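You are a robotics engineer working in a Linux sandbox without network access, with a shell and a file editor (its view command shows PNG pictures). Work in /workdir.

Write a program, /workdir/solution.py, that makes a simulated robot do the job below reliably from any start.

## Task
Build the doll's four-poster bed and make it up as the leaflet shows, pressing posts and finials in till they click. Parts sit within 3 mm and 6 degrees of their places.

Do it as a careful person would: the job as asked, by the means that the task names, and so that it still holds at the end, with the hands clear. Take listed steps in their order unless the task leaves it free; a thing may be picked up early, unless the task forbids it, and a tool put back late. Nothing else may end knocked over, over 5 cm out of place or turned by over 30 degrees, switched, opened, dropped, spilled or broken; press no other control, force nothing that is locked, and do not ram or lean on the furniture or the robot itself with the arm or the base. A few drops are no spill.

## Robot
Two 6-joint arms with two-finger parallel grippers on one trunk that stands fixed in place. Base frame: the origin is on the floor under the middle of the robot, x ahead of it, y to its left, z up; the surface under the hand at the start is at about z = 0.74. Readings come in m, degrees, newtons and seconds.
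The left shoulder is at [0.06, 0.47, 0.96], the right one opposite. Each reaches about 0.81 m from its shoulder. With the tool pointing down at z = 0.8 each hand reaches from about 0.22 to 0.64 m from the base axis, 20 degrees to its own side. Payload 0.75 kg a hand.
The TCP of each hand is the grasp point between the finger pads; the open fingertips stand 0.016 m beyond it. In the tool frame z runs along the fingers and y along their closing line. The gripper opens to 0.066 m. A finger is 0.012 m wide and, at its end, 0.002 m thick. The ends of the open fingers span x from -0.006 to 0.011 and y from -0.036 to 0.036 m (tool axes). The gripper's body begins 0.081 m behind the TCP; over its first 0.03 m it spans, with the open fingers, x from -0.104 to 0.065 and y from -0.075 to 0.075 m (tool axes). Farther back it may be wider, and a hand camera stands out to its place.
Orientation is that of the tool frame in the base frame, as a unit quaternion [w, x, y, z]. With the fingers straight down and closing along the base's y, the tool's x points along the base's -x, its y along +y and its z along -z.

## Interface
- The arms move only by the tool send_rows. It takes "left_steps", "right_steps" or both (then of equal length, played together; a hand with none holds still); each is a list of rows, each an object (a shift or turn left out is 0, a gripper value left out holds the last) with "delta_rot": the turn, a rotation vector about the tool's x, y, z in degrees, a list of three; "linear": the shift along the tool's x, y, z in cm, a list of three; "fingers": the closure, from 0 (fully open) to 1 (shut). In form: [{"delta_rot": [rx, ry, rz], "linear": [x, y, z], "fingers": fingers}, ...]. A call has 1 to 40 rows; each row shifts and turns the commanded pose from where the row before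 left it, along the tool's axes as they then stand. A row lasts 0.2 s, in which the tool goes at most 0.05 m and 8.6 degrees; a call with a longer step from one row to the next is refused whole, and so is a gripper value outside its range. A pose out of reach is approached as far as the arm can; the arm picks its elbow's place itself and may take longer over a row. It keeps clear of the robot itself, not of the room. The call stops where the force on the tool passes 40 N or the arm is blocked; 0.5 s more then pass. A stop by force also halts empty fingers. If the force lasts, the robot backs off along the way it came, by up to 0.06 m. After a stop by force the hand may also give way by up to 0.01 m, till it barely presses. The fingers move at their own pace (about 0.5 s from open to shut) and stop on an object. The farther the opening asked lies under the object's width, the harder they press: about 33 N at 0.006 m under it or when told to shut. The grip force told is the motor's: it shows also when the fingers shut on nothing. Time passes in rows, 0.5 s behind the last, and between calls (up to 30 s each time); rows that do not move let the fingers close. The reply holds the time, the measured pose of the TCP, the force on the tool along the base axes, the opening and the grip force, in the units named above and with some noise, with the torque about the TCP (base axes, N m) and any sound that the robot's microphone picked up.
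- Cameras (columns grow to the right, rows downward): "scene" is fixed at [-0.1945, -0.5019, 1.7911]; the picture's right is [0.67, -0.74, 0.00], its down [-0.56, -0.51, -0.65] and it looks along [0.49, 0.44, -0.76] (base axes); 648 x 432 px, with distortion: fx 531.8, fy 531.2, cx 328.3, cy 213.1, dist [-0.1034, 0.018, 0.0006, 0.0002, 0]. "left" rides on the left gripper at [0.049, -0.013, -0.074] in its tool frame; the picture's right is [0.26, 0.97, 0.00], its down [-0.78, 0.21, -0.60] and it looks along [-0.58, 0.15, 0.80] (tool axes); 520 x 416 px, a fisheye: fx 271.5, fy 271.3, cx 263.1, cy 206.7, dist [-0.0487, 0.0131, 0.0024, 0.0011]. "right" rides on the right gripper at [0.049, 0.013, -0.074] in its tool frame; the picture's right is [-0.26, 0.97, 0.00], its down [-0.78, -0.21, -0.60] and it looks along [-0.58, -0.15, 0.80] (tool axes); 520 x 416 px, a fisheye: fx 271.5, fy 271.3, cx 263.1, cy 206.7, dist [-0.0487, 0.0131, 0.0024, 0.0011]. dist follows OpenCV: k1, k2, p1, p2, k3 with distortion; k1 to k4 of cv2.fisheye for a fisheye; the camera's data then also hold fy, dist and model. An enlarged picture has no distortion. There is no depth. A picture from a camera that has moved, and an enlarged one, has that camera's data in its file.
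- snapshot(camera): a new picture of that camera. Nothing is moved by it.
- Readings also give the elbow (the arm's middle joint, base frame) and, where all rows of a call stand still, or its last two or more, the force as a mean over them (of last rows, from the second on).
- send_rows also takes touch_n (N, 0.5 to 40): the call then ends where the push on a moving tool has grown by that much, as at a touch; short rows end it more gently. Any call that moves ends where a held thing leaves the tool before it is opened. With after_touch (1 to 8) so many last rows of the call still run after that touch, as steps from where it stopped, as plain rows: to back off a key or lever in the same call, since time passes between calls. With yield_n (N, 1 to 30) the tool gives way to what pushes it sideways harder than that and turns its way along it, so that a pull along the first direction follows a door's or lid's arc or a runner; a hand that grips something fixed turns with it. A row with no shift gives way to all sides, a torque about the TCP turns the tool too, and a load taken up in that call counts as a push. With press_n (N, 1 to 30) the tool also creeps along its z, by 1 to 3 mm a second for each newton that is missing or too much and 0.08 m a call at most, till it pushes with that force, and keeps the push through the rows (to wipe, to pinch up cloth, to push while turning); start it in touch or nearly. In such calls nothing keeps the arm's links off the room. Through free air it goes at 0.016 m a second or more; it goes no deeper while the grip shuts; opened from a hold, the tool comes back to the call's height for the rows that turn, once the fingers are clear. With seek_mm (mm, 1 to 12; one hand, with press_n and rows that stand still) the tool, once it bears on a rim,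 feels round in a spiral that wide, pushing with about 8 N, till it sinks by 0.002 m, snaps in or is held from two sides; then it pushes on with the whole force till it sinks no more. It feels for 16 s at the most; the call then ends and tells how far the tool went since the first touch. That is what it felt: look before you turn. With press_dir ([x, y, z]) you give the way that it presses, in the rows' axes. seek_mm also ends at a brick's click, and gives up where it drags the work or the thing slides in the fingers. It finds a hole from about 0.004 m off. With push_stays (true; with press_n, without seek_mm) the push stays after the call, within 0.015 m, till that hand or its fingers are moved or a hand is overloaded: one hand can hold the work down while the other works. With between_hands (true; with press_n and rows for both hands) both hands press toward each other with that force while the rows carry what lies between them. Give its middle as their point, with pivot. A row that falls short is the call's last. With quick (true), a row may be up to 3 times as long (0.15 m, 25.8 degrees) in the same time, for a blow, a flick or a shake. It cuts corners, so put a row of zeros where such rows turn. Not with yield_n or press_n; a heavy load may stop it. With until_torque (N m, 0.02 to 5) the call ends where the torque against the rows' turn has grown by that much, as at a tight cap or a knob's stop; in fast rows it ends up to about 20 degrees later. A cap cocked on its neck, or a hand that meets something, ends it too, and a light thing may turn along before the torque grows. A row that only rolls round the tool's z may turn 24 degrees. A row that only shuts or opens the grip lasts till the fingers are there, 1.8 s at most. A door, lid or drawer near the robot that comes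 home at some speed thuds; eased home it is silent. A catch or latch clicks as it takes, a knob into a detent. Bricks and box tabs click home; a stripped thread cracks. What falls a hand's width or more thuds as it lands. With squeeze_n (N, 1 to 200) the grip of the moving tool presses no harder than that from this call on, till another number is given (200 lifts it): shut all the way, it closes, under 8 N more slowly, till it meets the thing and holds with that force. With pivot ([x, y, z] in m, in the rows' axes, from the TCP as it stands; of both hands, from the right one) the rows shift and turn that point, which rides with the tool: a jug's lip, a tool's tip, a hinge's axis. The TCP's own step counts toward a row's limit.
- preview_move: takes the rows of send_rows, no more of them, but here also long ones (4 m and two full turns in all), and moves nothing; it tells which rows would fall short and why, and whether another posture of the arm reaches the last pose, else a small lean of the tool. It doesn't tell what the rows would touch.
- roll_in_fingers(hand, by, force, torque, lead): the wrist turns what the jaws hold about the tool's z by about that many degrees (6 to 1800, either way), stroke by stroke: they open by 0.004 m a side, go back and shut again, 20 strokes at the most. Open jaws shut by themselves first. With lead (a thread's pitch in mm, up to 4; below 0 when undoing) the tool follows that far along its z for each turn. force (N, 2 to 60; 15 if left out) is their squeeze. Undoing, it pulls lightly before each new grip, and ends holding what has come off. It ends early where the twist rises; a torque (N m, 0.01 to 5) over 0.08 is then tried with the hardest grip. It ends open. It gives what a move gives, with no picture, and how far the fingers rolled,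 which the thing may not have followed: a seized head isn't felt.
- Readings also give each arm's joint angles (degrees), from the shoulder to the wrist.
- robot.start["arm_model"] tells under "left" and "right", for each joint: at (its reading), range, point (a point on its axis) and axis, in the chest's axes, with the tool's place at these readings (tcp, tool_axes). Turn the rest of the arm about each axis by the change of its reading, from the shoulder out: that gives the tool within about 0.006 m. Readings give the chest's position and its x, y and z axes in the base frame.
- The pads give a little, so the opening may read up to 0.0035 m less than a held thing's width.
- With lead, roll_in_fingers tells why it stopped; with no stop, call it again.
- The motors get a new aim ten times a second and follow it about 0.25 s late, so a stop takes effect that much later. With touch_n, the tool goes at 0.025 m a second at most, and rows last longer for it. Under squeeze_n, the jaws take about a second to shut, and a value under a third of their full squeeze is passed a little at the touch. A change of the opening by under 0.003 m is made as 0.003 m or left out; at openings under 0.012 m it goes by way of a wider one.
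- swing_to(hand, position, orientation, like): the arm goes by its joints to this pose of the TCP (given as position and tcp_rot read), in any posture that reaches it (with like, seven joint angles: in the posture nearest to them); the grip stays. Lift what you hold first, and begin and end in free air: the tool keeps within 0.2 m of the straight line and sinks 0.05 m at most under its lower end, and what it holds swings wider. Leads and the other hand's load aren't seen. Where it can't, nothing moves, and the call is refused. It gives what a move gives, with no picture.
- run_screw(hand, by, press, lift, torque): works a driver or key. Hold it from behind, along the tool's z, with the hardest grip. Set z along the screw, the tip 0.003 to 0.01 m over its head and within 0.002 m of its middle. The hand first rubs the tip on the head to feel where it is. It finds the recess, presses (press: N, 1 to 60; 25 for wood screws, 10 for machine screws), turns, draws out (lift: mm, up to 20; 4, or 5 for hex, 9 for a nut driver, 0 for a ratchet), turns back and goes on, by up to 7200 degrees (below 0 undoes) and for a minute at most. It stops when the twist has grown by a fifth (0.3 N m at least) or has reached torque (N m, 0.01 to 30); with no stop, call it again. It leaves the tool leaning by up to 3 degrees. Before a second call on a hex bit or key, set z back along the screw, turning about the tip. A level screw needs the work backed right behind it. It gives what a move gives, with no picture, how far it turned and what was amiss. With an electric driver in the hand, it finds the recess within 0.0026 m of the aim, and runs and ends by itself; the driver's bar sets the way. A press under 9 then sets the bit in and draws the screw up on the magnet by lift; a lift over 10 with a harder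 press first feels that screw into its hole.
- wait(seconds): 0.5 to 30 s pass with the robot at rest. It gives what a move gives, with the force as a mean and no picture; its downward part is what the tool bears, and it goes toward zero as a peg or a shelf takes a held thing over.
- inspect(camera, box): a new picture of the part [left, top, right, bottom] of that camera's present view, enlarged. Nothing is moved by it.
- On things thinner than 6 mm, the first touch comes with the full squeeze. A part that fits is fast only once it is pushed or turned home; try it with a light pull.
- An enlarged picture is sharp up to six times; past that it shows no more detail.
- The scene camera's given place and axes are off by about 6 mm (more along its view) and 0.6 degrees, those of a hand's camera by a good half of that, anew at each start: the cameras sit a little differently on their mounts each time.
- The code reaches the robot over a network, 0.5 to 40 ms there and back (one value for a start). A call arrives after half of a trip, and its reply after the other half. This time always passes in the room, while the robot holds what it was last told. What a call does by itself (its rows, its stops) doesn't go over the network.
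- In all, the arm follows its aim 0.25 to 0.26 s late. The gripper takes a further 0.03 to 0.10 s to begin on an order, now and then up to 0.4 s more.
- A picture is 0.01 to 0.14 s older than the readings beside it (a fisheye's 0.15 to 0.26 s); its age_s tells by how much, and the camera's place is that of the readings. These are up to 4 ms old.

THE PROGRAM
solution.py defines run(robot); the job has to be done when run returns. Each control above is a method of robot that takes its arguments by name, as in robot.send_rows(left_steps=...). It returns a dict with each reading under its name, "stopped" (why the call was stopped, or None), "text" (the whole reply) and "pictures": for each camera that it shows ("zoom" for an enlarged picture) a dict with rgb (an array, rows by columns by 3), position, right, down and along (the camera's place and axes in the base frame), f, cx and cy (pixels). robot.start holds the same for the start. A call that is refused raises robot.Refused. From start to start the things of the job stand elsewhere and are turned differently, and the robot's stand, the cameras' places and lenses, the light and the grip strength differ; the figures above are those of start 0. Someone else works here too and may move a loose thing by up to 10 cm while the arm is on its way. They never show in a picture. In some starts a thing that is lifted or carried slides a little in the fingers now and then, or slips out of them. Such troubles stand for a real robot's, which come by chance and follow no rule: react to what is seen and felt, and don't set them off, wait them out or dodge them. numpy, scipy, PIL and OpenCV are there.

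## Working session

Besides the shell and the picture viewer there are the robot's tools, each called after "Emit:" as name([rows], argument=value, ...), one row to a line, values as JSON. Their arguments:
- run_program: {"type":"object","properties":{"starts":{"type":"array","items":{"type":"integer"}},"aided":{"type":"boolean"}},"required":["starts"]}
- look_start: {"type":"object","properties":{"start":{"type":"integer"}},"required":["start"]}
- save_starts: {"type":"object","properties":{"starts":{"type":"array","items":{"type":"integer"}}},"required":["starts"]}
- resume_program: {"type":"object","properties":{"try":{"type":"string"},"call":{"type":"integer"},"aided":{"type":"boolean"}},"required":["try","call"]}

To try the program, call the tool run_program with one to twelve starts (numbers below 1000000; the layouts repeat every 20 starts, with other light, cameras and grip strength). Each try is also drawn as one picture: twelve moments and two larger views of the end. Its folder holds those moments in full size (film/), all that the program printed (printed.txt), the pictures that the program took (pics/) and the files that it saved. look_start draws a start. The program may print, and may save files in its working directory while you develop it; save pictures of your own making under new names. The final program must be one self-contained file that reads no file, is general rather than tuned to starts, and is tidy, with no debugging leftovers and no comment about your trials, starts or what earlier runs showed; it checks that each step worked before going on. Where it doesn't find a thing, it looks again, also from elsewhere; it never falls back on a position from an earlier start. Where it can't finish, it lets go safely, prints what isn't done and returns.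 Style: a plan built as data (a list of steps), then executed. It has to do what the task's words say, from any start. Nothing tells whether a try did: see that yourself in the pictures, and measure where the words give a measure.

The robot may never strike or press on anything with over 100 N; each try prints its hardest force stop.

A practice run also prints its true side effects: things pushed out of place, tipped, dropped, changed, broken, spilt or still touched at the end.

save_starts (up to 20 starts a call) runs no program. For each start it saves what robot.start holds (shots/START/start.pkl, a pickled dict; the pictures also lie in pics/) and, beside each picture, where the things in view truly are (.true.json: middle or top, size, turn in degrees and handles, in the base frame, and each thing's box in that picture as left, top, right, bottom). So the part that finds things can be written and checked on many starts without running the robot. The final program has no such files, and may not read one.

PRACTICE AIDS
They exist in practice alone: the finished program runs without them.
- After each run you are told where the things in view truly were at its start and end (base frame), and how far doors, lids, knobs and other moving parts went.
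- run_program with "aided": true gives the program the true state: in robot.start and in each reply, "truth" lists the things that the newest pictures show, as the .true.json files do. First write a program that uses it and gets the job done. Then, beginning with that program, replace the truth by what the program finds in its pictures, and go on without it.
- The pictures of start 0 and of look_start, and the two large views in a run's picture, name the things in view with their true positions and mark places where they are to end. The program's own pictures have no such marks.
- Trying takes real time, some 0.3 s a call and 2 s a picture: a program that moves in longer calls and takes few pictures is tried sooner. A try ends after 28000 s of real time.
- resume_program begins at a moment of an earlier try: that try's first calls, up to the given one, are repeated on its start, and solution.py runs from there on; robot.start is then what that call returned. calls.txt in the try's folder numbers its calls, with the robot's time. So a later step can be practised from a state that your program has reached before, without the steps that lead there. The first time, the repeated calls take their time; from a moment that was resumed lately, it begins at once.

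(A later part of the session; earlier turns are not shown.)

```bash
cd /workdir; cat src/f_arm.py; cat dev/pv.py; cat dev/rp.py; ls runs/038_start153/pics | wc -l
```

```text
# ---------------------------------------------------------------- an arm: what it reads, where it is, how it moves
class Trouble(Exception):
    """Something did not go as meant."""


class Offsets:
    """How the tool's true pose on the board follows from the joint readings; learnt from the pictures.

    The state holds five errors for each joint (fixed, by load, two by angle, and one that holds only
    near the present posture), then nudges of the arm's foot and of the tool.
    """
    NEARBY = np.radians(0.2)

    def __init__(self, hand):
        self.hand, self.base = hand, frame([-0.5, 0, -0.75])
        self.state, self.posture = np.zeros(42), np.zeros(6)
        joints = np.radians(np.r_[[2] * 6, 0, 0.12, 0.3, 0.4, 0.4, 0.1, [0.3] * 12])
        self.covariance = block_diag(np.diag(joints ** 2), np.eye(6) * self.NEARBY ** 2,
                                     spread((12, 12, 6), (0.3, 0.3, 1)), spread(0.5, 0.4))

    def fading(self, q):
        return np.r_[np.ones(24), np.full(6, np.exp(-norm(q - self.posture) / np.radians(40))), np.ones(12)]

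    def terms(self, q):
        return np.hstack([np.diag(t) for t in (np.ones(6), gravity_torques(self.hand, q), np.sin(q), np.cos(q), np.ones(6))])

    def foot(self):
        shoulder = frame(SHOULDERS[self.hand])
        return self.base @ nudged(shoulder, self.state[30:36]) @ inv(shoulder)

    def joint_errors(self, q):
        return self.terms(q) @ (self.state * self.fading(q))[:30]

    def pose(self, q):
        return self.foot() @ tool_pose(self.hand, q + self.joint_errors(q)) @ nudged(np.eye(4), self.state[36:])

    def rough_joints(self, T):
        return joints_for(self.hand, inv(self.foot()) @ T @ inv(nudged(np.eye(4), self.state[36:])))

    def joints(self, T):
        q = rough = self.rough_joints(T)
        for _ in range(3):
            q = rough - self.joint_errors(q)
        return q

    def linearised(self, q):
        T, fading = tool_pose(self.hand, q), self.fading(q)
        lever = np.eye(6)
        lever[:3, 3:] = np.cross(np.eye(3), T[:3, 3] - SHOULDERS[self.hand]).T
        effect = np.c_[jacobian(self.hand, q) @ self.terms(q), lever, block_diag(T[:3, :3], T[:3, :3])]
        effect = block_diag(self.base[:3, :3], self.base[:3, :3]) @ effect
        return effect, self.covariance * np.outer(fading, fading) + np.diag((1 - fading ** 2) * self.NEARBY ** 2)

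    def doubt(self, q):
        """The covariance of the pose at these readings."""
        effect, covariance = self.linearised(q)
        return effect @ covariance @ effect.T + spread(0.15, 0.03)

    def learn(self, q, pose, doubt):
        """Take in that the pictures narrowed the pose at these readings to this, with that covariance."""
        prior = self.doubt(q)
        effect, covariance = self.linearised(q)
        gain = covariance @ effect.T @ np.linalg.inv(prior)
        self.state, self.posture = self.state * self.fading(q), q
        for _ in range(2):
            self.state = self.state + gain @ gap(self.pose(q), pose)
        self.covariance = covariance - gain @ (prior - doubt) @ gain.T * 0.98


class Lead:
    """How far each joint's command has to lie ahead of it, against sag and friction; learnt while moving."""
    SAG, FRICTION = np.radians([[0, 0.16, 0.15, 0.15, 0.15, 0], [0.35, 0.67, 0.48, 0.17, 0.15, 0.27]])

    def __init__(self, hand):
        self.hand, self.state = hand, np.r_[np.zeros(6), self.SAG, self.FRICTION]
        self.covariance = np.diag(np.radians(np.repeat([0.1, 0.06, 0.1], 6)) ** 2)

    def terms(self, q, way):
        return np.c_[np.eye(6), np.diag(-gravity_torques(self.hand, q)), np.diag(way + np.zeros(6))]

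    def at(self, q, way):
        return self.terms(q, way) @ self.state

    def scatter(self, q):
        """The covariance with which the joints take a new command."""
        to_joints = np.linalg.inv(jacobian(self.hand, q))
        return to_joints @ spread(0.33, 0.14) @ to_joints.T + np.radians(0.03) ** 2 * np.eye(6)

    def learn(self, q, aim, way, travel):
        drift = np.radians(np.repeat([0.01 + 0.08 * min(travel, 1), 0, 0.005 + 0.03 * min(travel, 1)], 6))
        self.covariance += np.diag(drift ** 2)
        moved = way != 0
        terms = self.terms(q, way)[moved]
        gain = self.covariance @ terms.T @ np.linalg.inv(terms @ self.covariance @ terms.T + self.scatter(q)[moved][:, moved])
        self.state += gain @ np.clip((aim - q)[moved] - terms @ self.state, *np.radians([-0.6, 0.6]))
        self.covariance -= gain @ terms @ self.covariance
        self.state[12:] = np.clip(self.state[12:], np.radians(0.05), self.FRICTION + np.radians(0.4))


class Arm:
    STIFFNESS = np.degrees([3.0, 4.6, 4.0, 1.0, 1.9, 0.5])

    def __init__(self, robot, hand):
        self.robot, self.hand, self.side = robot, hand, 1 if hand == "left" else -1
        self.signs = np.where(AXES[:, 2] == 1, -self.side, 1)
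        self.offsets, self.lead = Offsets(hand), Lead(hand)
        self.tool = Body(palm_solids(hand))
        self.camera = Body(local=camera_mount(hand), parent=self.tool)
        self.whole, self.mat_tone = View(robot.start["pictures"][hand], self.camera), None
        self.tips = [Body(FINGERS[side][:1], parent=self.tool) for side in SIDES]
        roots = [Body(FINGERS[side][1:], parent=tip) for side, tip in zip(SIDES, self.tips)]
        self.bodies = [self.tool, *self.tips, *roots]
        self.other, self.aim, self.clicked, self.shunned, self.goal = None, None, False, [], None
        self.held, self.hold, self.hold_opening, self.trusted = None, None, 0, True
        self.read(robot.start)

    def read(self, reply):
        """Take the readings: the joints are refined by the tool's position, which is given more finely."""
        q = np.radians(np.delete(reply[self.hand + "_joint angles"], 2)) * self.signs
        miss = reply[self.hand + "_position"] - tool_pose(self.hand, q)[:3, 3]
        J = jacobian(self.hand, q)[:3]
        self.q = q + J.T @ np.linalg.solve(J @ J.T + 0.1 ** 2 * np.eye(3), miss)
        self.opening = reply[self.hand + "_width"]
        self.update()

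    def update(self):
        self.tool.local = self.offsets.pose(self.q)
        for side, tip in zip(SIDES, self.tips):
            tip.local = frame(side * self.opening / 2 * Y)

    def call(self, control, **arguments):
        try:
            reply = control(**arguments)
        except self.robot.Refused as refusal:
            self.aim = None
            raise Trouble(f"the {self.hand} arm refused: {refusal}") from None
        self.read(reply)
        self.other.read(reply)
        self.clicked |= any(sound in str(reply.get("heard")) for sound in ("click", "snap"))
        for arm in (self, self.other):
            if arm.held and arm.opening < 0.4 * arm.hold_opening:
                part = arm.release()
                part.lose()
                raise Trouble(f"the {part.kind} has slipped out of the fingers")
        return reply

    def release(self):
        part, self.held = self.held, None
        part.local, part.parent = part.pose, None
        return part

    def reluctance(self, q):
        """A cost for joint angles near those that have led to trouble."""
        return np.nan_to_num(sum(3 * np.exp(-(norm(q - bad) / 0.5) ** 2) for bad in self.shunned))

    @property
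    def pose(self):
        return self.tool.local

    @property
    def shoulder(self):
        return apply(self.offsets.base, SHOULDERS[self.hand])

    def doubt(self):
        return self.offsets.doubt(self.q)

    def learn(self, doubt):
        self.offsets.learn(self.q, self.pose, doubt)
        self.update()

    def limbs(self, q):
        frames = self.offsets.foot() @ link_frames(self.hand, q + self.offsets.joint_errors(q))
        return [Body(solids, frames[j]) for j, solids in LIMB_SOLIDS.items()]

    def figure(self, q):
        """The bodies of the arm and of what it holds, as they would stand at these joint angles."""
        T = self.offsets.pose(q)
        bodies = hand_figure(self.hand, T, self.opening) + self.limbs(q)
        return bodies + [Body(self.held.solids, T @ self.held.local)] if self.held else bodies

    def take_command(self):
        """Set the command to where the arm stands, so that it is known again."""
        self.aim = self.q + self.lead.at(self.q, 0)
        T = tool_pose(self.hand, self.aim)
        x, y, z, w = Rotation.from_matrix(T[:3, :3]).as_quat().tolist()
        self.call(self.robot.swing_to, hand=self.hand, position=T[:3, 3].tolist(), orientation=[w, x, y, z],
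                  like=np.insert(np.degrees(self.aim) * self.signs, 2, 0).tolist())

    def send(self, aims, rest=1):
        """Take the command through these joint angles, a row for each, or more where they lie far apart."""
        rows = []
        if self.aim is None:
            self.take_command()
        last = self.aim
        for aim in np.clip(aims, *RANGES.T):
            for count in itertools.count(1):
                poses = [tool_pose(self.hand, q) for q in np.linspace(last, aim, count + 1)]
                steps = [inv(A) @ B for A, B in zip(poses, poses[1:])]
                if all(norm(D[:3, 3]) < 0.048 and norm(rotvec(D)) < np.radians(8.4) for D in steps):
                    break
            rows += [{"linear": (100 * D[:3, 3]).tolist(), "delta_rot": np.degrees(rotvec(D)).tolist()} for D in steps]
            last = aim
        rows += [{} for _ in range(rest)]
        self.aim = None
        for start in range(0, len(rows), 40):
            reply = self.call(self.robot.send_rows, **{self.hand + "_steps": rows[start:start + 40]})
            if reply["stopped"] or "out of reach" in reply["text"]:
                self.take_command()
                raise Trouble(f"the {self.hand} arm stopped: {reply['stopped'] or 'out of reach'}")
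        self.aim = last

    def follow(self, path, free=True):
        """Move the joints through these angles. Moves in free air teach the lead."""
        start, anchor, way, aims = self.q, self.q, np.zeros(6), []
        for q in path:
            going = np.abs(q - anchor) > np.radians(0.03)
            way, anchor = np.where(going, np.sign(q - anchor), way), np.where(going, q, anchor)
            aims.append(q + self.lead.at(q, way))
        self.send(aims)
        if free:
            self.lead.learn(self.q, self.aim, way, norm(self.q - start))

    def straight(self, T, step):
        """Joint angles along the straight way to a pose on the board."""
        way = gap(self.pose, T)
        count = int(max(norm(way[:3]), 0.2 * norm(way[3:])) / step) + 1
        path = np.array([self.offsets.joints(nudged(self.pose, way * k / count)) for k in range(1, count + 1)])
        if slack(path).min() < min(-3, slack(self.q) - 1):
            raise Trouble(f"the {self.hand} arm cannot reach there")
        return path

    def move(self, T, step=8 * MM, free=True):
        self.follow(self.straight(T, step), free)

    def rise(self, height):
        """Lift the hand straight up or, where the arm is stretched too far for that, by the shoulder alone."""
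        try:
            path = self.straight(shifted(self.pose, height * Z), 8 * MM)
        except Trouble:
            path = [self.q - np.eye(6)[1] * height / norm(self.jacobian_at(TIP)[:3, 1])]
        self.follow(path, free=False)

    def jacobian_at(self, point):
        """How the joints move a point of the tool (in its frame), in the board's axes."""
        J = jacobian(self.hand, self.q + self.offsets.joint_errors(self.q))
        J = block_diag(self.offsets.base[:3, :3], self.offsets.base[:3, :3]) @ J
        J[:3] += np.cross(J[3:].T, self.pose[:3, :3] @ point).T
        return J

    def settle(self, T, point, size, within, tries=6):
        """Bring a point of the tool (in its frame) to where it lies in pose T; gives the miss that is left.

        A turn counts as the shift that it gives at this size, and height counts less than the level directions.
        Of all sets of joints, that one is moved which friction and scatter leave the best chance.
        """
        weights, least = np.array([1, 1, 0.4, size, size, size]), np.inf
        for attempt in range(tries + 1):
            miss = weights * gap(self.pose @ frame(point), T @ frame(point))
            least = min(least, norm(miss))
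            if attempt == 3 and least > 3.5 * MM or norm(miss) > least + 4 * MM:
                raise Trouble(f"the {self.hand} hand does not get where it should")
            if norm(miss) < within or attempt == tries:
                return norm(miss)
            J = weights[:, None] * self.jacobian_at(point)
            noise = DRAWS @ np.linalg.cholesky(self.lead.scatter(self.q) + np.radians(0.04) ** 2 * np.eye(6)).T
            play, options = self.lead.state[12:], []
            for use, share in itertools.product(list(itertools.product((0, 1), repeat=6))[1:], (0.6, 1)):
                A = J * use
                step = share * np.linalg.solve(A.T @ A + 0.015 ** 2 * np.eye(6), A.T @ miss)
                command = step + np.sign(step) * (np.abs(step) > np.radians(0.03)) * play + noise
                options.append((norm(miss - (command - np.clip(command, -play, play)) @ J.T).mean(), step))
            self.follow([self.q + min(options, key=lambda option: option[0])[1]])

    def press(self, T, point, force):
        """Bear on pose T, so that a point of the tool (in its frame) pushes with this force."""
        q = self.offsets.joints(T)
        if slack(q) < -3:
            raise Trouble(f"the {self.hand} arm cannot press there")
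        aim = q + self.lead.at(q, 0) + self.jacobian_at(point)[:3].T @ force / self.STIFFNESS
        count = int(norm(self.jacobian_at(point)[:3] @ (aim - self.aim)) / (3 * MM)) + 1
        self.send(np.linspace(self.aim, aim, count + 1)[1:], rest=3)

    def relax(self):
        """Take the load off, staying where the arm is."""
        self.send([self.q + self.lead.at(self.q, 0)], rest=2)

    def grip(self, opening, squeeze=200):
        rows = [{"fingers": float(np.clip(1 - opening / FULL_OPENING, 0, 1))}]
        self.call(self.robot.send_rows, **{self.hand + "_steps": rows}, squeeze_n=squeeze)

    def picture(self, box=None):
        if box is None:
            reply = self.robot.snapshot(camera=self.hand)
        else:
            reply = self.robot.inspect(camera=self.hand, box=[int(edge) for edge in box])
        return View(next(iter(reply["pictures"].values())), self.camera)

    def close_up(self, points, margin=10):
        """A picture that is enlarged round these points of the board."""
        size = self.whole.size
        pixels = np.clip(self.whole.project(points), 0, size)
        half = np.clip(np.ptp(pixels, axis=0) / 2 + margin, 40, 170)
        half = np.maximum(half, 0.7 * half.max())
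        middle = np.clip((pixels.min(0) + pixels.max(0)) / 2, half, size - half)
        return self.picture(np.r_[middle - half, middle + half])
# pv.py RUN lo hi [cols] [size]: the pictures that a try took
import sys,glob,cv2,os,re
sys.path.insert(0,'/workdir/dev'); from mont import mont
run,lo,hi=sys.argv[1],int(sys.argv[2]),int(sys.argv[3]); cols=int(sys.argv[4]) if len(sys.argv)>4 else 6; S=int(sys.argv[5]) if len(sys.argv)>5 else 300
ims=[];lab=[]
for f in sorted(glob.glob(f'/workdir/runs/{run}/pics/*.png'),key=lambda f:int(os.path.basename(f).split('_')[0])):
    n=int(os.path.basename(f).split('_')[0])
    if lo<=n<=hi:
        im=cv2.imread(f)[...,::-1]; k=S/max(im.shape[:2]); ims.append(cv2.resize(im,None,fx=k,fy=k,interpolation=cv2.INTER_AREA)); lab.append(os.path.basename(f)[:-4])
mont(ims,'/tmp/a.png',cols,1,lab); print(len(ims))
# rp.py RUN [last picture]: replays a tidy try's pictures through src (or $SRC), with the notes on; moves are taken as exact
import pickle,sys,json,glob,time,os
for f in sorted(glob.glob(os.environ.get('SRC','/workdir/src')+'/[a-z]_*.py')): exec(compile(open(f).read(),f,'exec'))
np.set_printoptions(precision=2,suppress=True,linewidth=200)
sys.path.insert(0,'/workdir/dev'); from mont import mont
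exec(open('/workdir/dev/env.py').read().split("def draw")[1].split("def records")[0].join(['def draw','']))
class End(BaseException): pass
G={'n':0}
def campose(p): return frame(p['position'],Rotation.from_matrix(np.c_[p['right'],p['down'],p['along']]).as_matrix())
class Fake:
    class Refused(Exception): pass
    def __init__(s,run):
        s.start=pickle.load(open(f'/workdir/shots/{run.split("start")[1]}/start.pkl','rb'))
        s.files=[f for f in sorted(glob.glob(f'/workdir/runs/{run}/pics/*.png'),key=lambda f:int(os.path.basename(f).split('_')[0]))][3:]
        s.mount={}
        for h in HANDS:
            w,x,y,z=s.start[h+'_tcp_rot']; q=np.radians(np.delete(s.start[h+'_joint angles'],2))*np.where(AXES[:,2]==1,-1 if h=='left' else 1,1)
            s.mount[h]=inv(frame(s.start[h+'_position'],tool_pose(h,q)[:3,:3]))@campose(s.start['pictures'][h])
    def wait(s,**k): pass
def fmt(g): return f'{(g[:3]*1e3).round(1)} {np.degrees(g[3:]).round(1)}'
def force(a): return ''
def show(p): return f"{p.kind}@{(p.centre*1e3).round(1)} yaw{np.degrees(np.arctan2(p.pose[1,0],p.pose[0,0])):.1f} tilt{angle(p.pose[:3,2],Z):.1f}"
def note(*a): print(f"[{G['n']}]",*(show(x) if isinstance(x,Part) else f'{x:.4f}' if isinstance(x,float) else x for x in a),flush=True)
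def send(s,aims,rest=1): s.q=s.aim=np.array(aims[-1]); s.update()
Arm.send=send; Lead.at=lambda s,q,way: np.zeros(6); Lead.learn=lambda *a: None
def grip(s,opening,squeeze=200):
    s.opening=G.pop('w',.0015)-.0015 if opening==0 else opening; s.update()
Arm.grip=grip
def press(s,*a): s.clicked=True
Arm.press=press; Arm.call=lambda s,*a,**k: None
def settle(s,T,point,size,within,tries=6):
    note('settle',fmt(gap(s.pose,T))); s.q=s.offsets.joints(T); s.update()
    if G['n'] in G.get('fail',()): G['fail'].remove(G['n']); raise Trouble('(given) settle')
    return 0.
Arm.settle=settle
def picture(s,box=None):
    R=s.robot
    if not R.files: raise End
    f=R.files.pop(0); G['n']=int(os.path.basename(f).split('_')[0]); p=json.load(open(f[:-3]+'json')); p['rgb']=cv2.imread(f)[...,::-1].copy()
    if G['n']>G['last']: raise End
    q=joints_for(s.hand,campose(p)@inv(R.mount[s.hand])); d=gap(s.pose,s.offsets.pose(q))
    if not norm(d[:3])<G.get('say',.008): note('   moved',s.hand,fmt(d))
    s.q=q; s.update(); v=View(p,s.camera); G['views']=G.get('views',[])[-2:]+[v]
    if box is not None and G['n']>=G['from'] and os.environ.get('BOX'):
        w,h=v.size; c=s.whole.project(v.origin+v.rays(np.array([[0,0],[w,h],[0,h],[w,0]],float))); note('   box asked',np.array(box,int),'got',c.round().astype(int).tolist())
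    return v
Arm.picture=picture
_t=Hands.take_up
def take_up(s,part,way): G['w']=way.width; _t(s,part,way)
Hands.take_up=take_up
IMS=[];LAB=[]
_l=Room.locate
def locate(s,views,parts=(),reaches=CLOSELY):
    before=[a.pose for a in s.arms]; bed=s.bed.pose; c=_l(s,views,parts,reaches)
    if G['n']>=G.get('from',1e9):
        note('   locate',[fmt(gap(b,a.pose)) for b,a in zip(before,s.arms) if norm(gap(b,a.pose))>1e-6],'bed',fmt(gap(np.eye(4),s.bed.pose)),{getattr(k,'kind','board' if k is s.board else 'tip')[:4]:v for k,v in c.items()})
        for v in views: IMS.append(cv2.resize(draw(v,s.bodies(),list(c),1),(360,360))); LAB.append(G['n'])
    return c
Room.locate=locate
def replay(run,first,last,fail=(),survey=None):
    G.update(last=last,fail=list(fail)); G['from']=first; R=G['R']=Job(Fake(run))
    try:
        R.survey(); note('survey',*R.parts[6:])
        for step in PLAN: R.do(step)
    except End: pass
    if IMS: mont(IMS[-30:],'/tmp/a.png',6,.85,LAB[-30:])
if __name__=='__main__': replay(sys.argv[1],*map(int,sys.argv[2:4]),map(int,sys.argv[4:]))
318
```

```bash
cd /workdir; export OMP_NUM_THREADS=1 OPENBLAS_NUM_THREADS=1; python3 dev/pv.py 038_start153 160 231 9 210; head -c 1500 runs/038_start153/calls.txt; wc -l runs/038_start153/calls.txt; ls runs/038_start153
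```

```text
22
1 0.8 s swing_to
2 3.8 s send_rows
3 4.5 s swing_to
4 6.2 s send_rows
5 10.6 s send_rows
6 10.6 s snapshot
7 12.7 s send_rows
8 12.7 s inspect
9 13.7 s send_rows
10 13.7 s inspect
11 15.3 s send_rows
12 18.3 s send_rows
13 18.3 s inspect
14 26.0 s send_rows
15 26.0 s inspect
16 32.8 s send_rows
17 32.8 s inspect
18 38.2 s send_rows
19 38.2 s inspect
20 43.7 s send_rows
21 48.2 s send_rows
22 48.2 s snapshot
23 50.3 s send_rows
24 50.3 s inspect
25 51.4 s send_rows
26 51.4 s inspect
27 52.6 s send_rows
28 56.0 s send_rows
29 56.0 s inspect
30 61.3 s send_rows
31 61.3 s inspect
32 65.3 s send_rows
33 65.3 s inspect
34 69.1 s send_rows
35 69.1 s inspect
36 73.2 s send_rows
37 77.7 s send_rows
38 77.7 s inspect
39 78.0 s inspect
40 82.1 s send_rows
41 82.1 s inspect
42 82.4 s inspect
43 84.5 s send_rows
44 92.2 s send_rows
45 93.2 s wait
46 93.2 s inspect
47 94.8 s send_rows
48 95.8 s wait
49 95.8 s inspect
50 97.2 s send_rows
51 98.1 s send_rows
52 99.7 s send_rows
53 100.7 s wait
54 100.7 s inspect
55 103.9 s send_rows
56 104.9 s wait
57 104.9 s inspect
58 106.8 s send_rows
59 107.8 s send_rows
60 108.7 s send_rows
61 110.4 s send_rows
62 111.8 s send_rows
63 113.5 s send_rows
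64 114.9 s send_rows
65 117.5 s send_rows
66 118.5 s wait
67 118.5 s inspect
68 119.8 s send_rows
69 121.9 s send_rows
70 122.9 s wait
71 122.9 s inspect
72 124.9 s send_rows
73 125.9 s wait
74 125.9 s inspect
75 127.4 s send_rows
76 128.4 s wait
77 128.5 s inspect
78 130.5 s send_rows
79 131.5 s wait
80 482 runs/038_start153/calls.txt
calls.txt
film
film.png
pics
printed.txt
solution.py
```

```bash
cd /workdir; cat src/g_find.py
```

```text
# ---------------------------------------------------------------- finding things whose place is not known
CELL = 1.6 * MM
SPAN = np.array([way for way in itertools.product((-1, 0, 1), repeat=3) if np.abs(way).sum() == 2])
GROUNDS, TELLING = ("mat", "table", "brink"), ("mahogany", "panel", "brass")
SURE, PLAIN, CLEAR, SEEN, LIKELY, GLIMPSED = 0.85, 0.6, 0.48, 0.35, 0.25, 0.15
ROUGHLY, CLOSELY = (4, 3, 2, 1.2, 0.7, 0.4), (1.3, 0.7, 0.35, 0.2)


def edge_field(image):
    """Each edge's strength, pointing at twice its angle, so that its two ways agree."""
    dx, dy = (cv2.Sobel(image, cv2.CV_32F, *order, scale=1 / 8).reshape(*image.shape[:2], -1) for order in ((1, 0), (0, 1)))
    return np.stack([(dx * dx - dy * dy).sum(-1), (2 * dx * dy).sum(-1)], -1)


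class Overhead:
    """A square of a picture, laid flat at the height of its centre; `ground` is what should show in it, where that counts."""

    def __init__(self, view, bodies, centre, half):
        self.eye, self.centre, self.cells = view.origin, centre, int(half / CELL)
        steps = np.arange(-self.cells, self.cells + 1) * CELL
        points = self.centre + np.stack([*np.meshgrid(steps, steps), np.zeros((len(steps),) * 2)], -1)
        view = view.reduced(1.5 * norm(self.centre - self.eye) / CELL / view.f[0])
        pixels = view.project(points)
        self.tone = view.tone(view.colour(pixels)).astype(np.float32)
        rays = unit(points[::2, ::2] - self.eye).reshape(-1, 3)
        depth, material, _, _ = cast(bodies, self.eye, rays)
        above = self.eye[2] + depth * rays[:, 2] - centre[2]
        material[~((-35 * MM < above) & (above < 6 * MM) if centre[2] else np.isin(material, GROUNDS))] = ""
        self.ground = material.reshape(self.cells + 1, -1).repeat(2, 0).repeat(2, 1)[:-1, :-1]
        self.free = view.shows(pixels) & ndimage.binary_erosion(self.ground != "", border_value=1)
        field = edge_field(self.tone * np.float32([2, 1.5, 1]))
        self.edges = field / (norm(field) + 0.06 ** 2)[..., None]
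        ripple = cv2.medianBlur(np.abs(self.tone[..., 2] - cv2.GaussianBlur(self.tone[..., 2], (0, 0), 1.2)), 5)
        self.striped = 1 - 1 / (1 + (ndimage.grey_opening(ripple, 9) / 0.012) ** 4)

    def looks_like(self, material):
        grain = {"ticking": self.striped, "linen": 1 - self.striped, "mat": 1 - self.striped, "table": 1 - self.striped}
        return likeness(self.tone, material) * grain.get(material, 1)

    def draw(self, solids, pose, reach, value):
        """A picture of this size round the middle, with each solid filled with its value."""
        image = np.zeros((2 * reach + 1,) * 2, np.uint8)
        for solid in sorted(solids, key=lambda solid: apply(pose, solid.points)[:, 2].max()):
            points = apply(pose, solid.points)
            flat = self.eye + (points - self.eye) * ((self.eye - self.centre)[2] / (self.eye[2] - points[:, 2:]))
            cells = (flat - self.centre)[:, :2] / CELL + reach
            cv2.fillConvexPoly(image, cv2.convexHull((16 * cells).astype(np.int32)), value(solid), shift=4)
        return image

    def blank(self, body):
        self.free &= cv2.dilate(self.draw(body.solids, body.pose, self.cells, lambda solid: 1), np.ones((3, 3))) == 0

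    def search(self, solids, rest, yaws, count):
        """The likeliest poses of these solids, lying as in `rest` and turned by any of the yaws, with their scores."""
        corners = apply(rest, np.concatenate([solid.points for solid in solids]))
        solids = [solid for solid in solids if solid.material not in ("hole", "band")]
        middle = (corners.min(0) + corners.max(0)) / 2

        def pose_at(spot, yaw):
            return frame(spot + (self.eye - spot) * middle[2] / (self.eye - spot)[2], turn(Z, yaw)) @ shifted(rest, -middle)

        materials = sorted({solid.material for solid in solids})
        areas = {name: self.ground == name for name in set(self.ground[self.free])}
        ground = sum(area * self.looks_like("table" if name == "brink" else name) for name, area in areas.items())
        inner = sum(ndimage.binary_erosion(self.free & area, iterations=2) for area in areas.values())
        maps = [cv2.GaussianBlur((self.edges[..., k] * inner).astype(np.float32), (0, 0), 1.2) for k in (0, 1)]
        for material in materials:
            telling = self.free & ~ndimage.binary_dilation(self.ground == material)
            maps.append(((self.looks_like(material) - 0.5 * ground) * telling).astype(np.float32))
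        reach, scores = int(1.2 * norm(corners - middle).max() / CELL) + 4, []
        for yaw in yaws:
            stencil = self.draw(solids, pose_at(self.centre, yaw), reach, lambda solid: materials.index(solid.material) + 1)
            shape = (stencil > 0).astype(np.float32)
            rim = cv2.dilate(shape, np.ones((7, 7))) - cv2.dilate(shape, np.ones((3, 3)))
            edges = edge_field(cv2.GaussianBlur(shape, (0, 0), 0.8))
            kernels = [1.5 * edges[..., k] / norm(edges).sum() for k in (0, 1)]
            kernels += [(own / max(own.sum(), 1) - 0.6 * rim / rim.sum()) / len(materials)
                        for own in (stencil == k + 1 for k in range(len(materials)))]
            scores.append(sum(cv2.filter2D(a, -1, b.astype(np.float32), borderType=cv2.BORDER_CONSTANT)
                              for a, b in zip(maps, kernels)))
        best, turned_by = np.max(scores, 0), np.argmax(scores, 0)
        ridges = np.max([ndimage.grey_opening(best, line) for line in ((1, 2 * reach), (2 * reach, 1))], 0)
        relief = best - 0.8 * np.maximum(ridges, 0)
        peaks = np.argwhere(relief == ndimage.maximum_filter(relief, max(reach // 2, 9)))
        peaks = peaks[np.argsort(-relief[tuple(peaks.T)])[:count]]
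        return [(best[i, j], pose_at(self.centre + CELL * np.array([j - self.cells, i - self.cells, 0]), yaws[turned_by[i, j]]))
                for i, j in peaks]


AWAY, SPECK = frame([0, 0, -1]), box(*[(-0.1, 0.1)] * 3, "")


class Part(Body):
    """A piece of the kit. `doubt` is the covariance of its local pose, `merit` how well it was last seen."""

    def __init__(self, kind, pose=AWAY, merit=0):
        super().__init__(SHAPES[kind], pose)
        self.kind, self.doubt, self.merit, self.placed = kind, spread(1, 1), merit, False
        self.home, self.trace, self.begun = pose, None, False
        self.corners = np.concatenate([solid.points for solid in self.solids])
        self.middle = (self.corners.min(0) + self.corners.max(0)) / 2

    def lose(self):
        """Give up the part's pose, and keep only the spot on the board over which it was."""
        self.trace = self.centre * [1, 1, 0]
        self.local, self.merit = AWAY, 0

    @property
    def centre(self):
        return apply(self.pose, self.middle)

    @property
    def marks(self):
        """A dozen points that span the part."""
        return apply(self.pose, self.corners[np.unique((self.corners @ SPAN.T).argmax(0))])

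    @property
    def carried(self):
        return self.parent is not None and not self.placed

    def unsure(self, mm, degrees):
        """A covariance for the part's pose, from how far it may be shifted, and turned about its middle or the grip."""
        pivot = PADS - self.local[:3, 3] if self.carried else self.local[:3, :3] @ self.middle
        lever = np.eye(6)
        lever[:3, 3:] = np.cross(np.eye(3), pivot)
        return lever @ spread(mm, degrees) @ lever.T


def shown(view, bodies, part):
    """Points spread over where the part should show in the picture: their colours, rays and the part's materials there."""
    pixels = view.project(apply(part.pose, part.corners))
    grid = np.stack(np.meshgrid(*np.linspace(pixels.min(0), pixels.max(0), 24).T), -1).reshape(-1, 2)
    _, material, _, owner = cast(bodies + view.blinds, view.origin, view.rays(grid))
    own = view.shows(grid) & (owner == bodies.index(part))
    return view.colour(grid[None])[0, own], view.rays(grid[own]), material[own]


def colour_match(view, bodies, part):
    """How well the picture's colours fit the part where it should show, and on how many points."""
    rgb, _, material = shown(view, bodies, part)
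    return sum(likeness(view.tone(rgb[material == name]), name).sum() for name in set(material)), len(rgb)


def merit(views, bodies, part, counts):
    """From 0 to 1: how well the pictures bear out that the part is there."""
    hits, total = counts[part]
    match, points = np.sum([colour_match(view, bodies, part) for view in views], 0)
    return hits / (total + 3) * (0.5 + 0.5 * match / (points + 1))


def novelty(views, others, part):
    """The share of a part's dark wood and brass that shows in the pictures where nothing else would explain its hue."""
    new, total = 0, 1
    for view in views:
        rgb, rays, material = shown(view, [*others, part], part)
        hue, behind, telling = view.hue(rgb), cast(others, view.origin, rays)[1], np.isin(material, TELLING)
        new, total = new + (telling & explained(hue, material) & ~explained(hue, behind)).sum(), total + telling.sum()
    return new / total


def plainness(view, pillow):
    """From 0 to 1: how free of any pattern the picture is where the pillow's top should show."""
    top = np.stack(np.meshgrid(np.arange(-16, 16, 0.5), np.arange(-8, 8, 0.5), 12), -1)[:, :, 0] * MM
    tone = view.tone(view.colour(view.project(apply(pillow.pose, top)))).astype(np.float32)
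    ripple = norm(cv2.GaussianBlur(tone, (0, 0), 1) - cv2.GaussianBlur(tone, (0, 0), 3))
    return 1 / (1 + (np.median(ripple) / 0.016) ** 4)


def evenness(views, bodies, part):
    """The share of a part's edges that show, across the level direction where it is least against that where it is most."""
    found, total, ways = 0.5, 1, np.array([turn(Z, yaw) @ X for yaw in range(0, 180, 15)])
    for view in (view.reduced(1350 / view.f[0]) for view in views):
        points, pixels, normals, materials, _ = outline(view, bodies, [part], 4)
        if len(points):
            offset, sure = find_edges(view, pixels, normals, materials, 7)
            facing = (unit(edge_shifts(view, points, pixels, normals)) @ ways.T) ** 2
            found, total = found + facing[(np.abs(offset) < 2.5) & (sure > 0.12)].sum(0), total + facing.sum(0)
    return np.min(found / total) / np.max(found / total)


def plausibility(views, others, part):
    """From 0 to 1; it counts against a pose if the part is sunk in the ground or in something else, or if, with no hand
    on it, it hangs in the air, shows no ends, or could be mistaken for what lies behind it.
    """
    weight = 1 / (1 + max(-GROUND.clearance([part], 0) - 2 * MM, 0) / (6 * MM))
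    if part.carried:
        return weight
    supports = Obstacles(others)
    hanging = supports.clear([Body(part.solids, shifted(part.pose, -7 * MM * Z))], -0.7 * MM)
    buried = not supports.clear([Body([SPECK], frame(part.centre))], 0)
    weight *= min(evenness(views, [*others, part], part) / 0.4, 1) / (1 + hanging + 3 * buried)
    if part.kind == "pillow":
        return weight * np.mean([plainness(view, part) for view in views])
    return weight if part.kind in SOFT else weight * min(novelty(views, others, part) / 0.3, 1)


def best_fit(views, bodies, part, starts, reaches, to_beat=0):
    """Fit a part from each of several (pose, spread in mm, spread in degrees, weight); leave it at the best, and give its merit."""
    others, results = [body for body in bodies if body is not part], [(to_beat, part.local, part.doubt)]
    for part.local, mm, degrees, weight in starts:
        doubts, counts = fit(views, [*others, part], [part], {part: part.unsure(mm, degrees)}, reaches)
        seen = weight * merit(views, [*others, part], part, counts)
        if seen > max(result[0] for result in results):
            results.append((seen * plausibility(views, others, part), part.local, doubts[part]))
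    best, part.local, part.doubt = max(results, key=lambda result: result[0])
    return best


def tipped(part, pose, degrees):
    """The pose, and four more that are tipped about the part's middle."""
    middle = apply(pose, part.middle)
    return [frame(middle, turn(axis, degrees)) @ shifted(pose, -middle) for axis in (0 * X, X, -X, Y, -Y)]


def either_way(part, pose):
    """The pose and, if the part's ends differ, the same with the ends swapped."""
    swapped = pose @ frame(part.middle, turn(X, 180)) @ frame(-part.middle)
    return [pose, swapped] if KINDS[part.kind].lopsided else [pose]


@functools.cache
def skin(kind):
    """Points spread over the dark wood or brass of a part, taken from its middle, and the normals there."""
    part, random, found = Part(kind, np.eye(4)), np.random.default_rng(0), []
    for eye in SPAN:
        rays = unit(part.middle + random.uniform(-0.6, 0.6, (3000, 3)) * np.ptp(part.corners, axis=0).max() - eye)
        depth, material, normal, _ = cast([part], eye, rays)
        hit = material == part.solids[0].material
        found += list(np.c_[eye + depth[hit, None] * rays[hit] - part.middle, normal[hit]])
    return np.hsplit(random.permutation(found)[:200], 2)


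def strangeness(view, others, part):
    """Maps of a picture: 1 where only the part can explain the hue, -1 where it cannot; and how far off the other things are."""
    pixels = np.stack(np.meshgrid(*map(np.arange, view.size)), -1).reshape(-1, 2)
    depth, behind, _, _ = (a.reshape(*view.size[::-1], -1)[..., 0] for a in cast(others + view.blinds, view.origin, view.rays(pixels)))
    hue = view.hue(view.rgb)
    return np.float32([np.where(explained(hue, part.solids[0].material), ~explained(hue, behind), -1), np.minimum(depth, 1)])


def silhouettes(views, others, part):
    """Poses round about the present one, turned in any way, in which the part best covers what shows of its hue."""
    (points, normals), random = skin(part.kind), np.random.default_rng(0)
    views = [view.reduced(norm(view.origin - part.centre) / (0.8 * MM) / view.f[0]) for view in views]
    maps = [strangeness(view, others, part) for view in views]

    def cover(pool):
        turns, total = Rotation.from_rotvec(pool[:, 3:]).inv().as_matrix(), 0
        spots = pool[:, None, :3] + points @ turns
        for view, layers in zip(views, maps):
            pixels, sights = view.project(spots).astype(np.float32), spots - view.origin
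            strange, depth = (cv2.remap(layer, pixels, None, cv2.INTER_LINEAR) for layer in layers)
            facing = np.maximum(-(normals @ turns * unit(sights)).sum(-1), 0)
            total += (facing * np.where(norm(sights) < depth + 2 * MM, strange, -0.3)).sum(1)
        return total

    pool = np.c_[part.centre + random.normal(0, 8 * MM, (1024, 3)), Rotation.random(1024, random).as_rotvec()]
    for size in np.geomspace(1, 0.25, 7):
        scores = cover(pool)
        for _ in range(4096 // len(pool)):
            trial = pool + random.normal(0, size * np.repeat([5 * MM, 0.25], 3), pool.shape) * random.random(pool.shape) ** 2
            new = cover(trial)
            pool[new > scores], scores = trial[new > scores], np.maximum(new, scores)
        pool = pool[np.argsort(-scores)[:len(pool) // 2]]
    return [nudged(np.eye(4), best) @ frame(-part.middle) for best in pool]


def ways_to_lie(part, pose, eye):
    """Starts for fitting a part that was seen about here: on the mat, on the table, leaning between them, or on the bed."""
    middle, starts = apply(pose, part.middle), []
    axis = (np.abs(middle[:2]) - BOARD_HALF).argmax()
    outward, beyond = np.sign(middle) * np.eye(3)[axis], abs(middle[axis]) - BOARD_HALF[axis]
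    lowered = (middle - eye) / (eye - middle)[2] * -TABLE_Z * MM
    for start in either_way(part, pose):
        extent = np.ptp(apply(start, part.corners) @ outward)
        if middle[2] > FLOOR_Z * MM:
            starts += [(pose, 5, 10, 0.9) for pose in tipped(part, start, 14)]
        if beyond < 15 * MM:
            starts.append((shifted(start, -max(beyond, 0) * outward), (5, 5, 0.3), (0.5, 0.5, 12), 1))
        if beyond + lowered @ outward > extent / 2 - 10 * MM:
            starts.append((shifted(start, lowered), (5, 5, 0.3), (0.5, 0.5, 12), 1))
        if -7 * MM < beyond < extent / 2 + 7 * MM:
            for tilt in np.degrees(np.array([1, 2]) * -TABLE_Z * MM / extent):
                leaning = frame(middle + 0.4 * lowered, turn(np.cross(Z, outward), min(tilt, 45))) @ shifted(start, -middle)
                starts.append((leaning, (5, 5, 2), 8, 0.95))
    return starts


def levelled(part):
    """The part's pose, laid as it would rest on the mat."""
    rest = KINDS[part.kind].rest
    axis = 0 if abs(rest[2, 2]) > 0.5 else 2
    yaw = np.degrees(np.arctan2(part.pose[1, axis], part.pose[0, axis]))
    return frame(part.centre * [1, 1, 0], turn(Z, yaw)) @ shifted(rest, -apply(rest, part.middle) * [1, 1, 0])


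def pin_down(views, bodies, part):
    """Fit a free part that is known roughly to close pictures of it, casting about more widely while it fits poorly; gives its merit."""
    high, reaches = part.centre[2] > 12 * MM, (2, 1.2, 0.6, 0.3)
    lying = [] if high else ways_to_lie(part, levelled(part), part.centre + Z)
    likely = [(part.pose, (3, 3, 1), 3, 0.9 if lying else 1), *lying]
    further = likely + [(pose, 4, 8, 0.85) for pose in tipped(part, part.pose, 12)[1:]]
    seen = best_fit(views, bodies, part, likely, reaches)
    if seen < PLAIN:
        starts = [(shifted(pose, 6 * MM * way), *rest) for pose, *rest in further for way in (0 * X, X, -X, Y, -Y)]
        if part.kind not in SOFT:
            starts += [(pose, 2, 5, 0.87) for guess in silhouettes(views, bodies, part) for pose in either_way(part, guess)]
        seen = best_fit(views, bodies, part, starts, reaches, seen)
    for draws in DRAWS[:24].reshape(3, -1, 6) * np.repeat([5 * MM, 0.12], 3):
        if high and seen < CLEAR:
            starts = [(nudged(pose @ frame(part.middle), draw) @ frame(-part.middle), 4, 8, 0.85)
                      for pose in either_way(part, part.pose) for draw in draws]
            seen = best_fit(views, bodies, part, starts, reaches, seen)
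    heights = [np.sort(apply(pose, part.corners)[:, 2]) for pose in (part.pose, levelled(part))]
    if part.kind not in ROUND and np.abs(heights[0] - heights[1]).max() < 2.2 * MM:
        part.local = levelled(part)
    part.local = shifted(part.local, max(-GROUND.clearance([part], 0), 0) * Z)
    part.doubt = part.doubt + part.unsure(0.7, 0.5)
    return seen


def blotches(view, others, part):
    """Poses of the part where a wide picture shows patches of its hue that nothing else explains, the largest first."""
    view, rest, poses = view.reduced(270 / view.f[0]), KINDS[part.kind].rest, []
    patches, _ = ndimage.label(ndimage.binary_opening(strangeness(view, others, part)[0] > 0, iterations=2))
    for number, size in collections.Counter(patches[patches > 0]).most_common():
        ray = view.rays(np.argwhere(patches == number).mean(0, keepdims=True)[:, ::-1])
        (depth,), (material,), _, _ = cast(others, view.origin, ray)
        if size * MM ** 2 > 0.12 * np.sort(np.ptp(part.corners, axis=0))[1:].prod() and material not in ("", "black", "brink"):
            poses.append(shifted(rest, view.origin + (depth - 8 * MM) * ray[0] - apply(rest, part.middle)))
    return poses


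def detect(view, overhead, bodies, kind, count, least):
    """Up to so many parts of this kind that a picture shows with at least that merit, the likeliest first."""
    yaws = range(0, KINDS[kind].yaw_period, KINDS[kind].yaw_step)
    found = []
    for score, pose in overhead.search(SHAPES[kind], KINDS[kind].rest, yaws, count + 1):
        if score > 0.15 + 1.5 * least:
            part = Part(kind)
            part.merit = score * best_fit([view], bodies, part, ways_to_lie(part, pose, view.origin), (1.5, 1, 0.6, 0.35))
            found.append(part)
    return sorted((part for part in found if part.merit > least), key=lambda part: -part.merit)[:count]
```

```bash
cd /workdir; export OMP_NUM_THREADS=1 OPENBLAS_NUM_THREADS=1; ls runs/038_start153/pics | sort -n | tail -3; python3 dev/pv.py 038_start153 95 200 10 190; time python3 dev/rp.py 038_start153 999 200 2>&1 | tail -60; python3 dev/pv.py 038_start153 110 200 10 190
```

```text
518_zoom.png
522_zoom.json
522_zoom.png
35
[130] brought [-0. -0. -0.] [ 0.  0. -0.] 
[140] examined 0.4504 headboard@[-152.7   76.     5.5] yaw-58.5 tilt92.2
[146]    moved right [-30.9 -12.5  52.5] [ 28.7 -87.1  93.2]
[147] examined 0.5155 headboard@[-149.3   79.1    2. ] yaw89.5 tilt90.0
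[147] plan left 2.5409 False 40 50
[152] seen 0.3319 headboard@[-149.9   78.8    2. ] yaw120.6 tilt89.5
[155] seen 0.3932 headboard@[-149.9   78.8    1.8] yaw112.7 tilt89.4
[155] settle [ 0. -0.  0.] [-0. -0.  0.]
[155] gripped 0.0000 0.0521 0.0536
numpy/linalg/_linalg.py:2431: RuntimeWarning: invalid value encountered in det
  r = _umath_linalg.det(a, signature=signature)
Traceback (most recent call last):
  File "/workdir/dev/rp.py", line 67, in <module>
    if __name__=='__main__': replay(sys.argv[1],*map(int,sys.argv[2:4]),map(int,sys.argv[4:]))
                             ~~~~~~^^^^^^^^^^^^^^^^^^^^^^^^^^^^^^^^^^^^^^^^^^^^^^^^^^^^^^^^^^^
  File "/workdir/dev/rp.py", line 64, in replay
    for step in PLAN: R.do(step)
                      ~~~~^^^^^^
  File "/workdir/src/k_job.py", line 193, in do
    return self.persist(self.install, step, part)
           ~~~~~~~~~~~~^^^^^^^^^^^^^^^^^^^^^^^^^^
  File "/workdir/src/j_work.py", line 51, in persist
    action(*arguments)
    ~~~~~~^^^^^^^^^^^^
  File "/workdir/src/k_job.py", line 183, in install
    taken = not part.begun and self.fetch(part, step.place)
                               ~~~~~~~~~~^^^^^^^^^^^^^^^^^^
  File "/workdir/src/j_work.py", line 268, in fetch
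    self.take_up(part, way)
    ~~~~~~~~~~~~^^^^^^^^^^^
  File "/workdir/dev/rp.py", line 49, in take_up
    def take_up(s,part,way): G['w']=way.width; _t(s,part,way)
                                               ~~^^^^^^^^^^^^
  File "/workdir/src/j_work.py", line 145, in take_up
    self.look_in_hand([arm], part.marks)
    ~~~~~~~~~~~~~~~~~^^^^^^^^^^^^^^^^^^^
  File "/workdir/src/j_work.py", line 156, in look_in_hand
    seen = self.look(arms, marks, part, ROUGHLY[1:], slides)
  File "/workdir/src/h_room.py", line 211, in look
    shots = [(arm, arm.close_up(points)) for arm in arms]
                   ~~~~~~~~~~~~^^^^^^^^
  File "/workdir/src/f_arm.py", line 307, in close_up
    return self.picture(np.r_[middle - half, middle + half])
           ~~~~~~~~~~~~^^^^^^^^^^^^^^^^^^^^^^^^^^^^^^^^^^^^^
  File "/workdir/dev/rp.py", line 41, in picture
    q=joints_for(s.hand,campose(p)@inv(R.mount[s.hand])); d=gap(s.pose,s.offsets.pose(q))
                                                            ~~~^^^^^^^^^^^^^^^^^^^^^^^^^^
  File "/workdir/src/a_math.py", line 63, in gap
    return np.r_[B[:3, 3] - A[:3, 3], rotvec(B[:3, :3] @ A[:3, :3].T)]
                                      ~~~~~~^^^^^^^^^^^^^^^^^^^^^^^^^
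  File "/workdir/src/a_math.py", line 35, in rotvec
    return Rotation.from_matrix(R[:3, :3]).as_rotvec()
           ~~~~~~~~~~~~~~~~~~~~^^^^^^^^^^^
  File "scipy/spatial/transform/_rotation.pyx", line 1159, in scipy.spatial.transform._rotation.Rotation.from_matrix
numpy.linalg.LinAlgError: SVD did not converge
28
real	0m31.837s
user	0m31.919s
sys	0m0.344s
```

```bash
cd /workdir; export OMP_NUM_THREADS=1 OPENBLAS_NUM_THREADS=1; python3 dev/pv.py 038_start153 290 522 10 190; sed -n 280,482p runs/038_start153/calls.txt | awk '{printf "%s:%s:%s ", $1,$2,substr($4,1,4)}'
```

```text
73
280:473.2:send 281:474.2:send 282:475.1:send 283:476.7:send 284:477.7:wait 285:477.7:insp 286:477.7:insp 287:479.7:send 288:480.8:send 289:481.7:send 290:483.4:send 291:484.5:wait 292:484.5:insp 293:484.5:insp 294:490.3:send 295:490.4:insp 296:490.7:insp 297:494.8:send 298:494.8:insp 299:495.3:insp 300:509.6:send 301:514.8:send 302:515.8:wait 303:515.8:insp 304:520.6:send 305:520.6:insp 306:520.9:insp 307:525.1:send 308:525.1:insp 309:525.4:insp 310:546.5:send 311:549.9:send 312:550.9:wait 313:550.9:insp 314:552.5:send 315:553.5:wait 316:553.5:insp 317:554.9:send 318:555.8:send 319:556.7:send 320:557.7:send 321:558.8:send 322:559.5:send 323:561.2:send 324:564.2:send 325:564.2:insp 326:564.5:insp 327:569.5:send 328:569.5:insp 329:569.7:insp 330:594.2:send 331:597.8:send 332:598.8:wait 333:598.8:insp 334:606.0:send 335:606.0:insp 336:606.3:insp 337:611.5:send 338:611.5:insp 339:611.7:insp 340:632.8:send 341:638.2:send 342:639.2:wait 343:639.2:insp 344:640.8:send 345:641.8:wait 346:641.8:insp 347:643.1:send 348:644.1:send 349:645.0:send 350:646.0:send 351:647.1:send 352:647.8:send 353:649.5:send 354:652.3:send 355:652.3:insp 356:652.6:insp 357:657.9:send 358:657.9:insp 359:658.1:insp 360:678.9:send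 361:685.9:send 362:687.0:wait 363:687.0:insp 364:688.8:send 365:689.8:wait 366:689.8:insp 367:691.6:send 368:692.5:send 369:693.4:send 370:694.4:send 371:695.5:send 372:696.2:send 373:698.0:send 374:701.6:send 375:701.6:insp 376:701.9:insp 377:706.3:send 378:706.3:insp 379:706.7:insp 380:719.0:send 381:719.0:insp 382:719.3:insp 383:724.6:send 384:724.6:insp 385:724.8:insp 386:746.8:send 387:751.4:send 388:752.4:wait 389:752.4:insp 390:754.0:send 391:755.0:wait 392:755.0:insp 393:756.3:send 394:757.3:send 395:758.2:send 396:759.1:send 397:760.3:send 398:761.0:send 399:762.7:send 400:768.2:send 401:768.2:insp 402:768.5:insp 403:773.2:send 404:773.2:insp 405:773.6:insp 406:789.8:send 407:792.8:send 408:793.8:wait 409:793.8:insp 410:795.5:send 411:796.5:wait 412:796.5:insp 413:797.9:send 414:798.9:send 415:799.8:send 416:800.7:send 417:801.9:send 418:802.6:send 419:804.3:send 420:811.4:send 421:811.4:insp 422:811.7:insp 423:815.8:send 424:815.8:insp 425:816.1:insp 426:834.4:send 427:839.0:send 428:840.0:wait 429:840.0:insp 430:841.6:send 431:842.6:wait 432:842.6:insp 433:844.0:send 434:844.9:send 435:845.8:send 436:846.8:send 437:847.9:send 438:848.6:send 439:850.3:send 440:853.1:send 441:853.1:insp 442:853.5:insp 443:858.1:send 444:858.1:insp 445:858.4:insp 446:876.1:send 447:882.4:send 448:883.4:wait 449:883.4:insp 450:885.2:send 451:886.2:wait 452:886.2:insp 453:887.9:send 454:888.8:send 455:889.8:send 456:890.7:send 457:891.8:send 458:892.6:send 459:894.3:send 460:899.0:send 461:899.0:insp 462:899.3:insp 463:903.2:send 464:903.2:insp 465:903.5:insp 466:924.8:send 467:929.0:send 468:930.0:wait 469:930.0:insp 470:931.5:send 471:932.5:wait 472:932.5:insp 473:933.9:send 474:934.8:send 475:935.8:send 476:936.7:send 477:937.8:send 478:938.5:send 479:940.3:send 480:945.5:send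 481:954.2:send 482:955.5:send 
```

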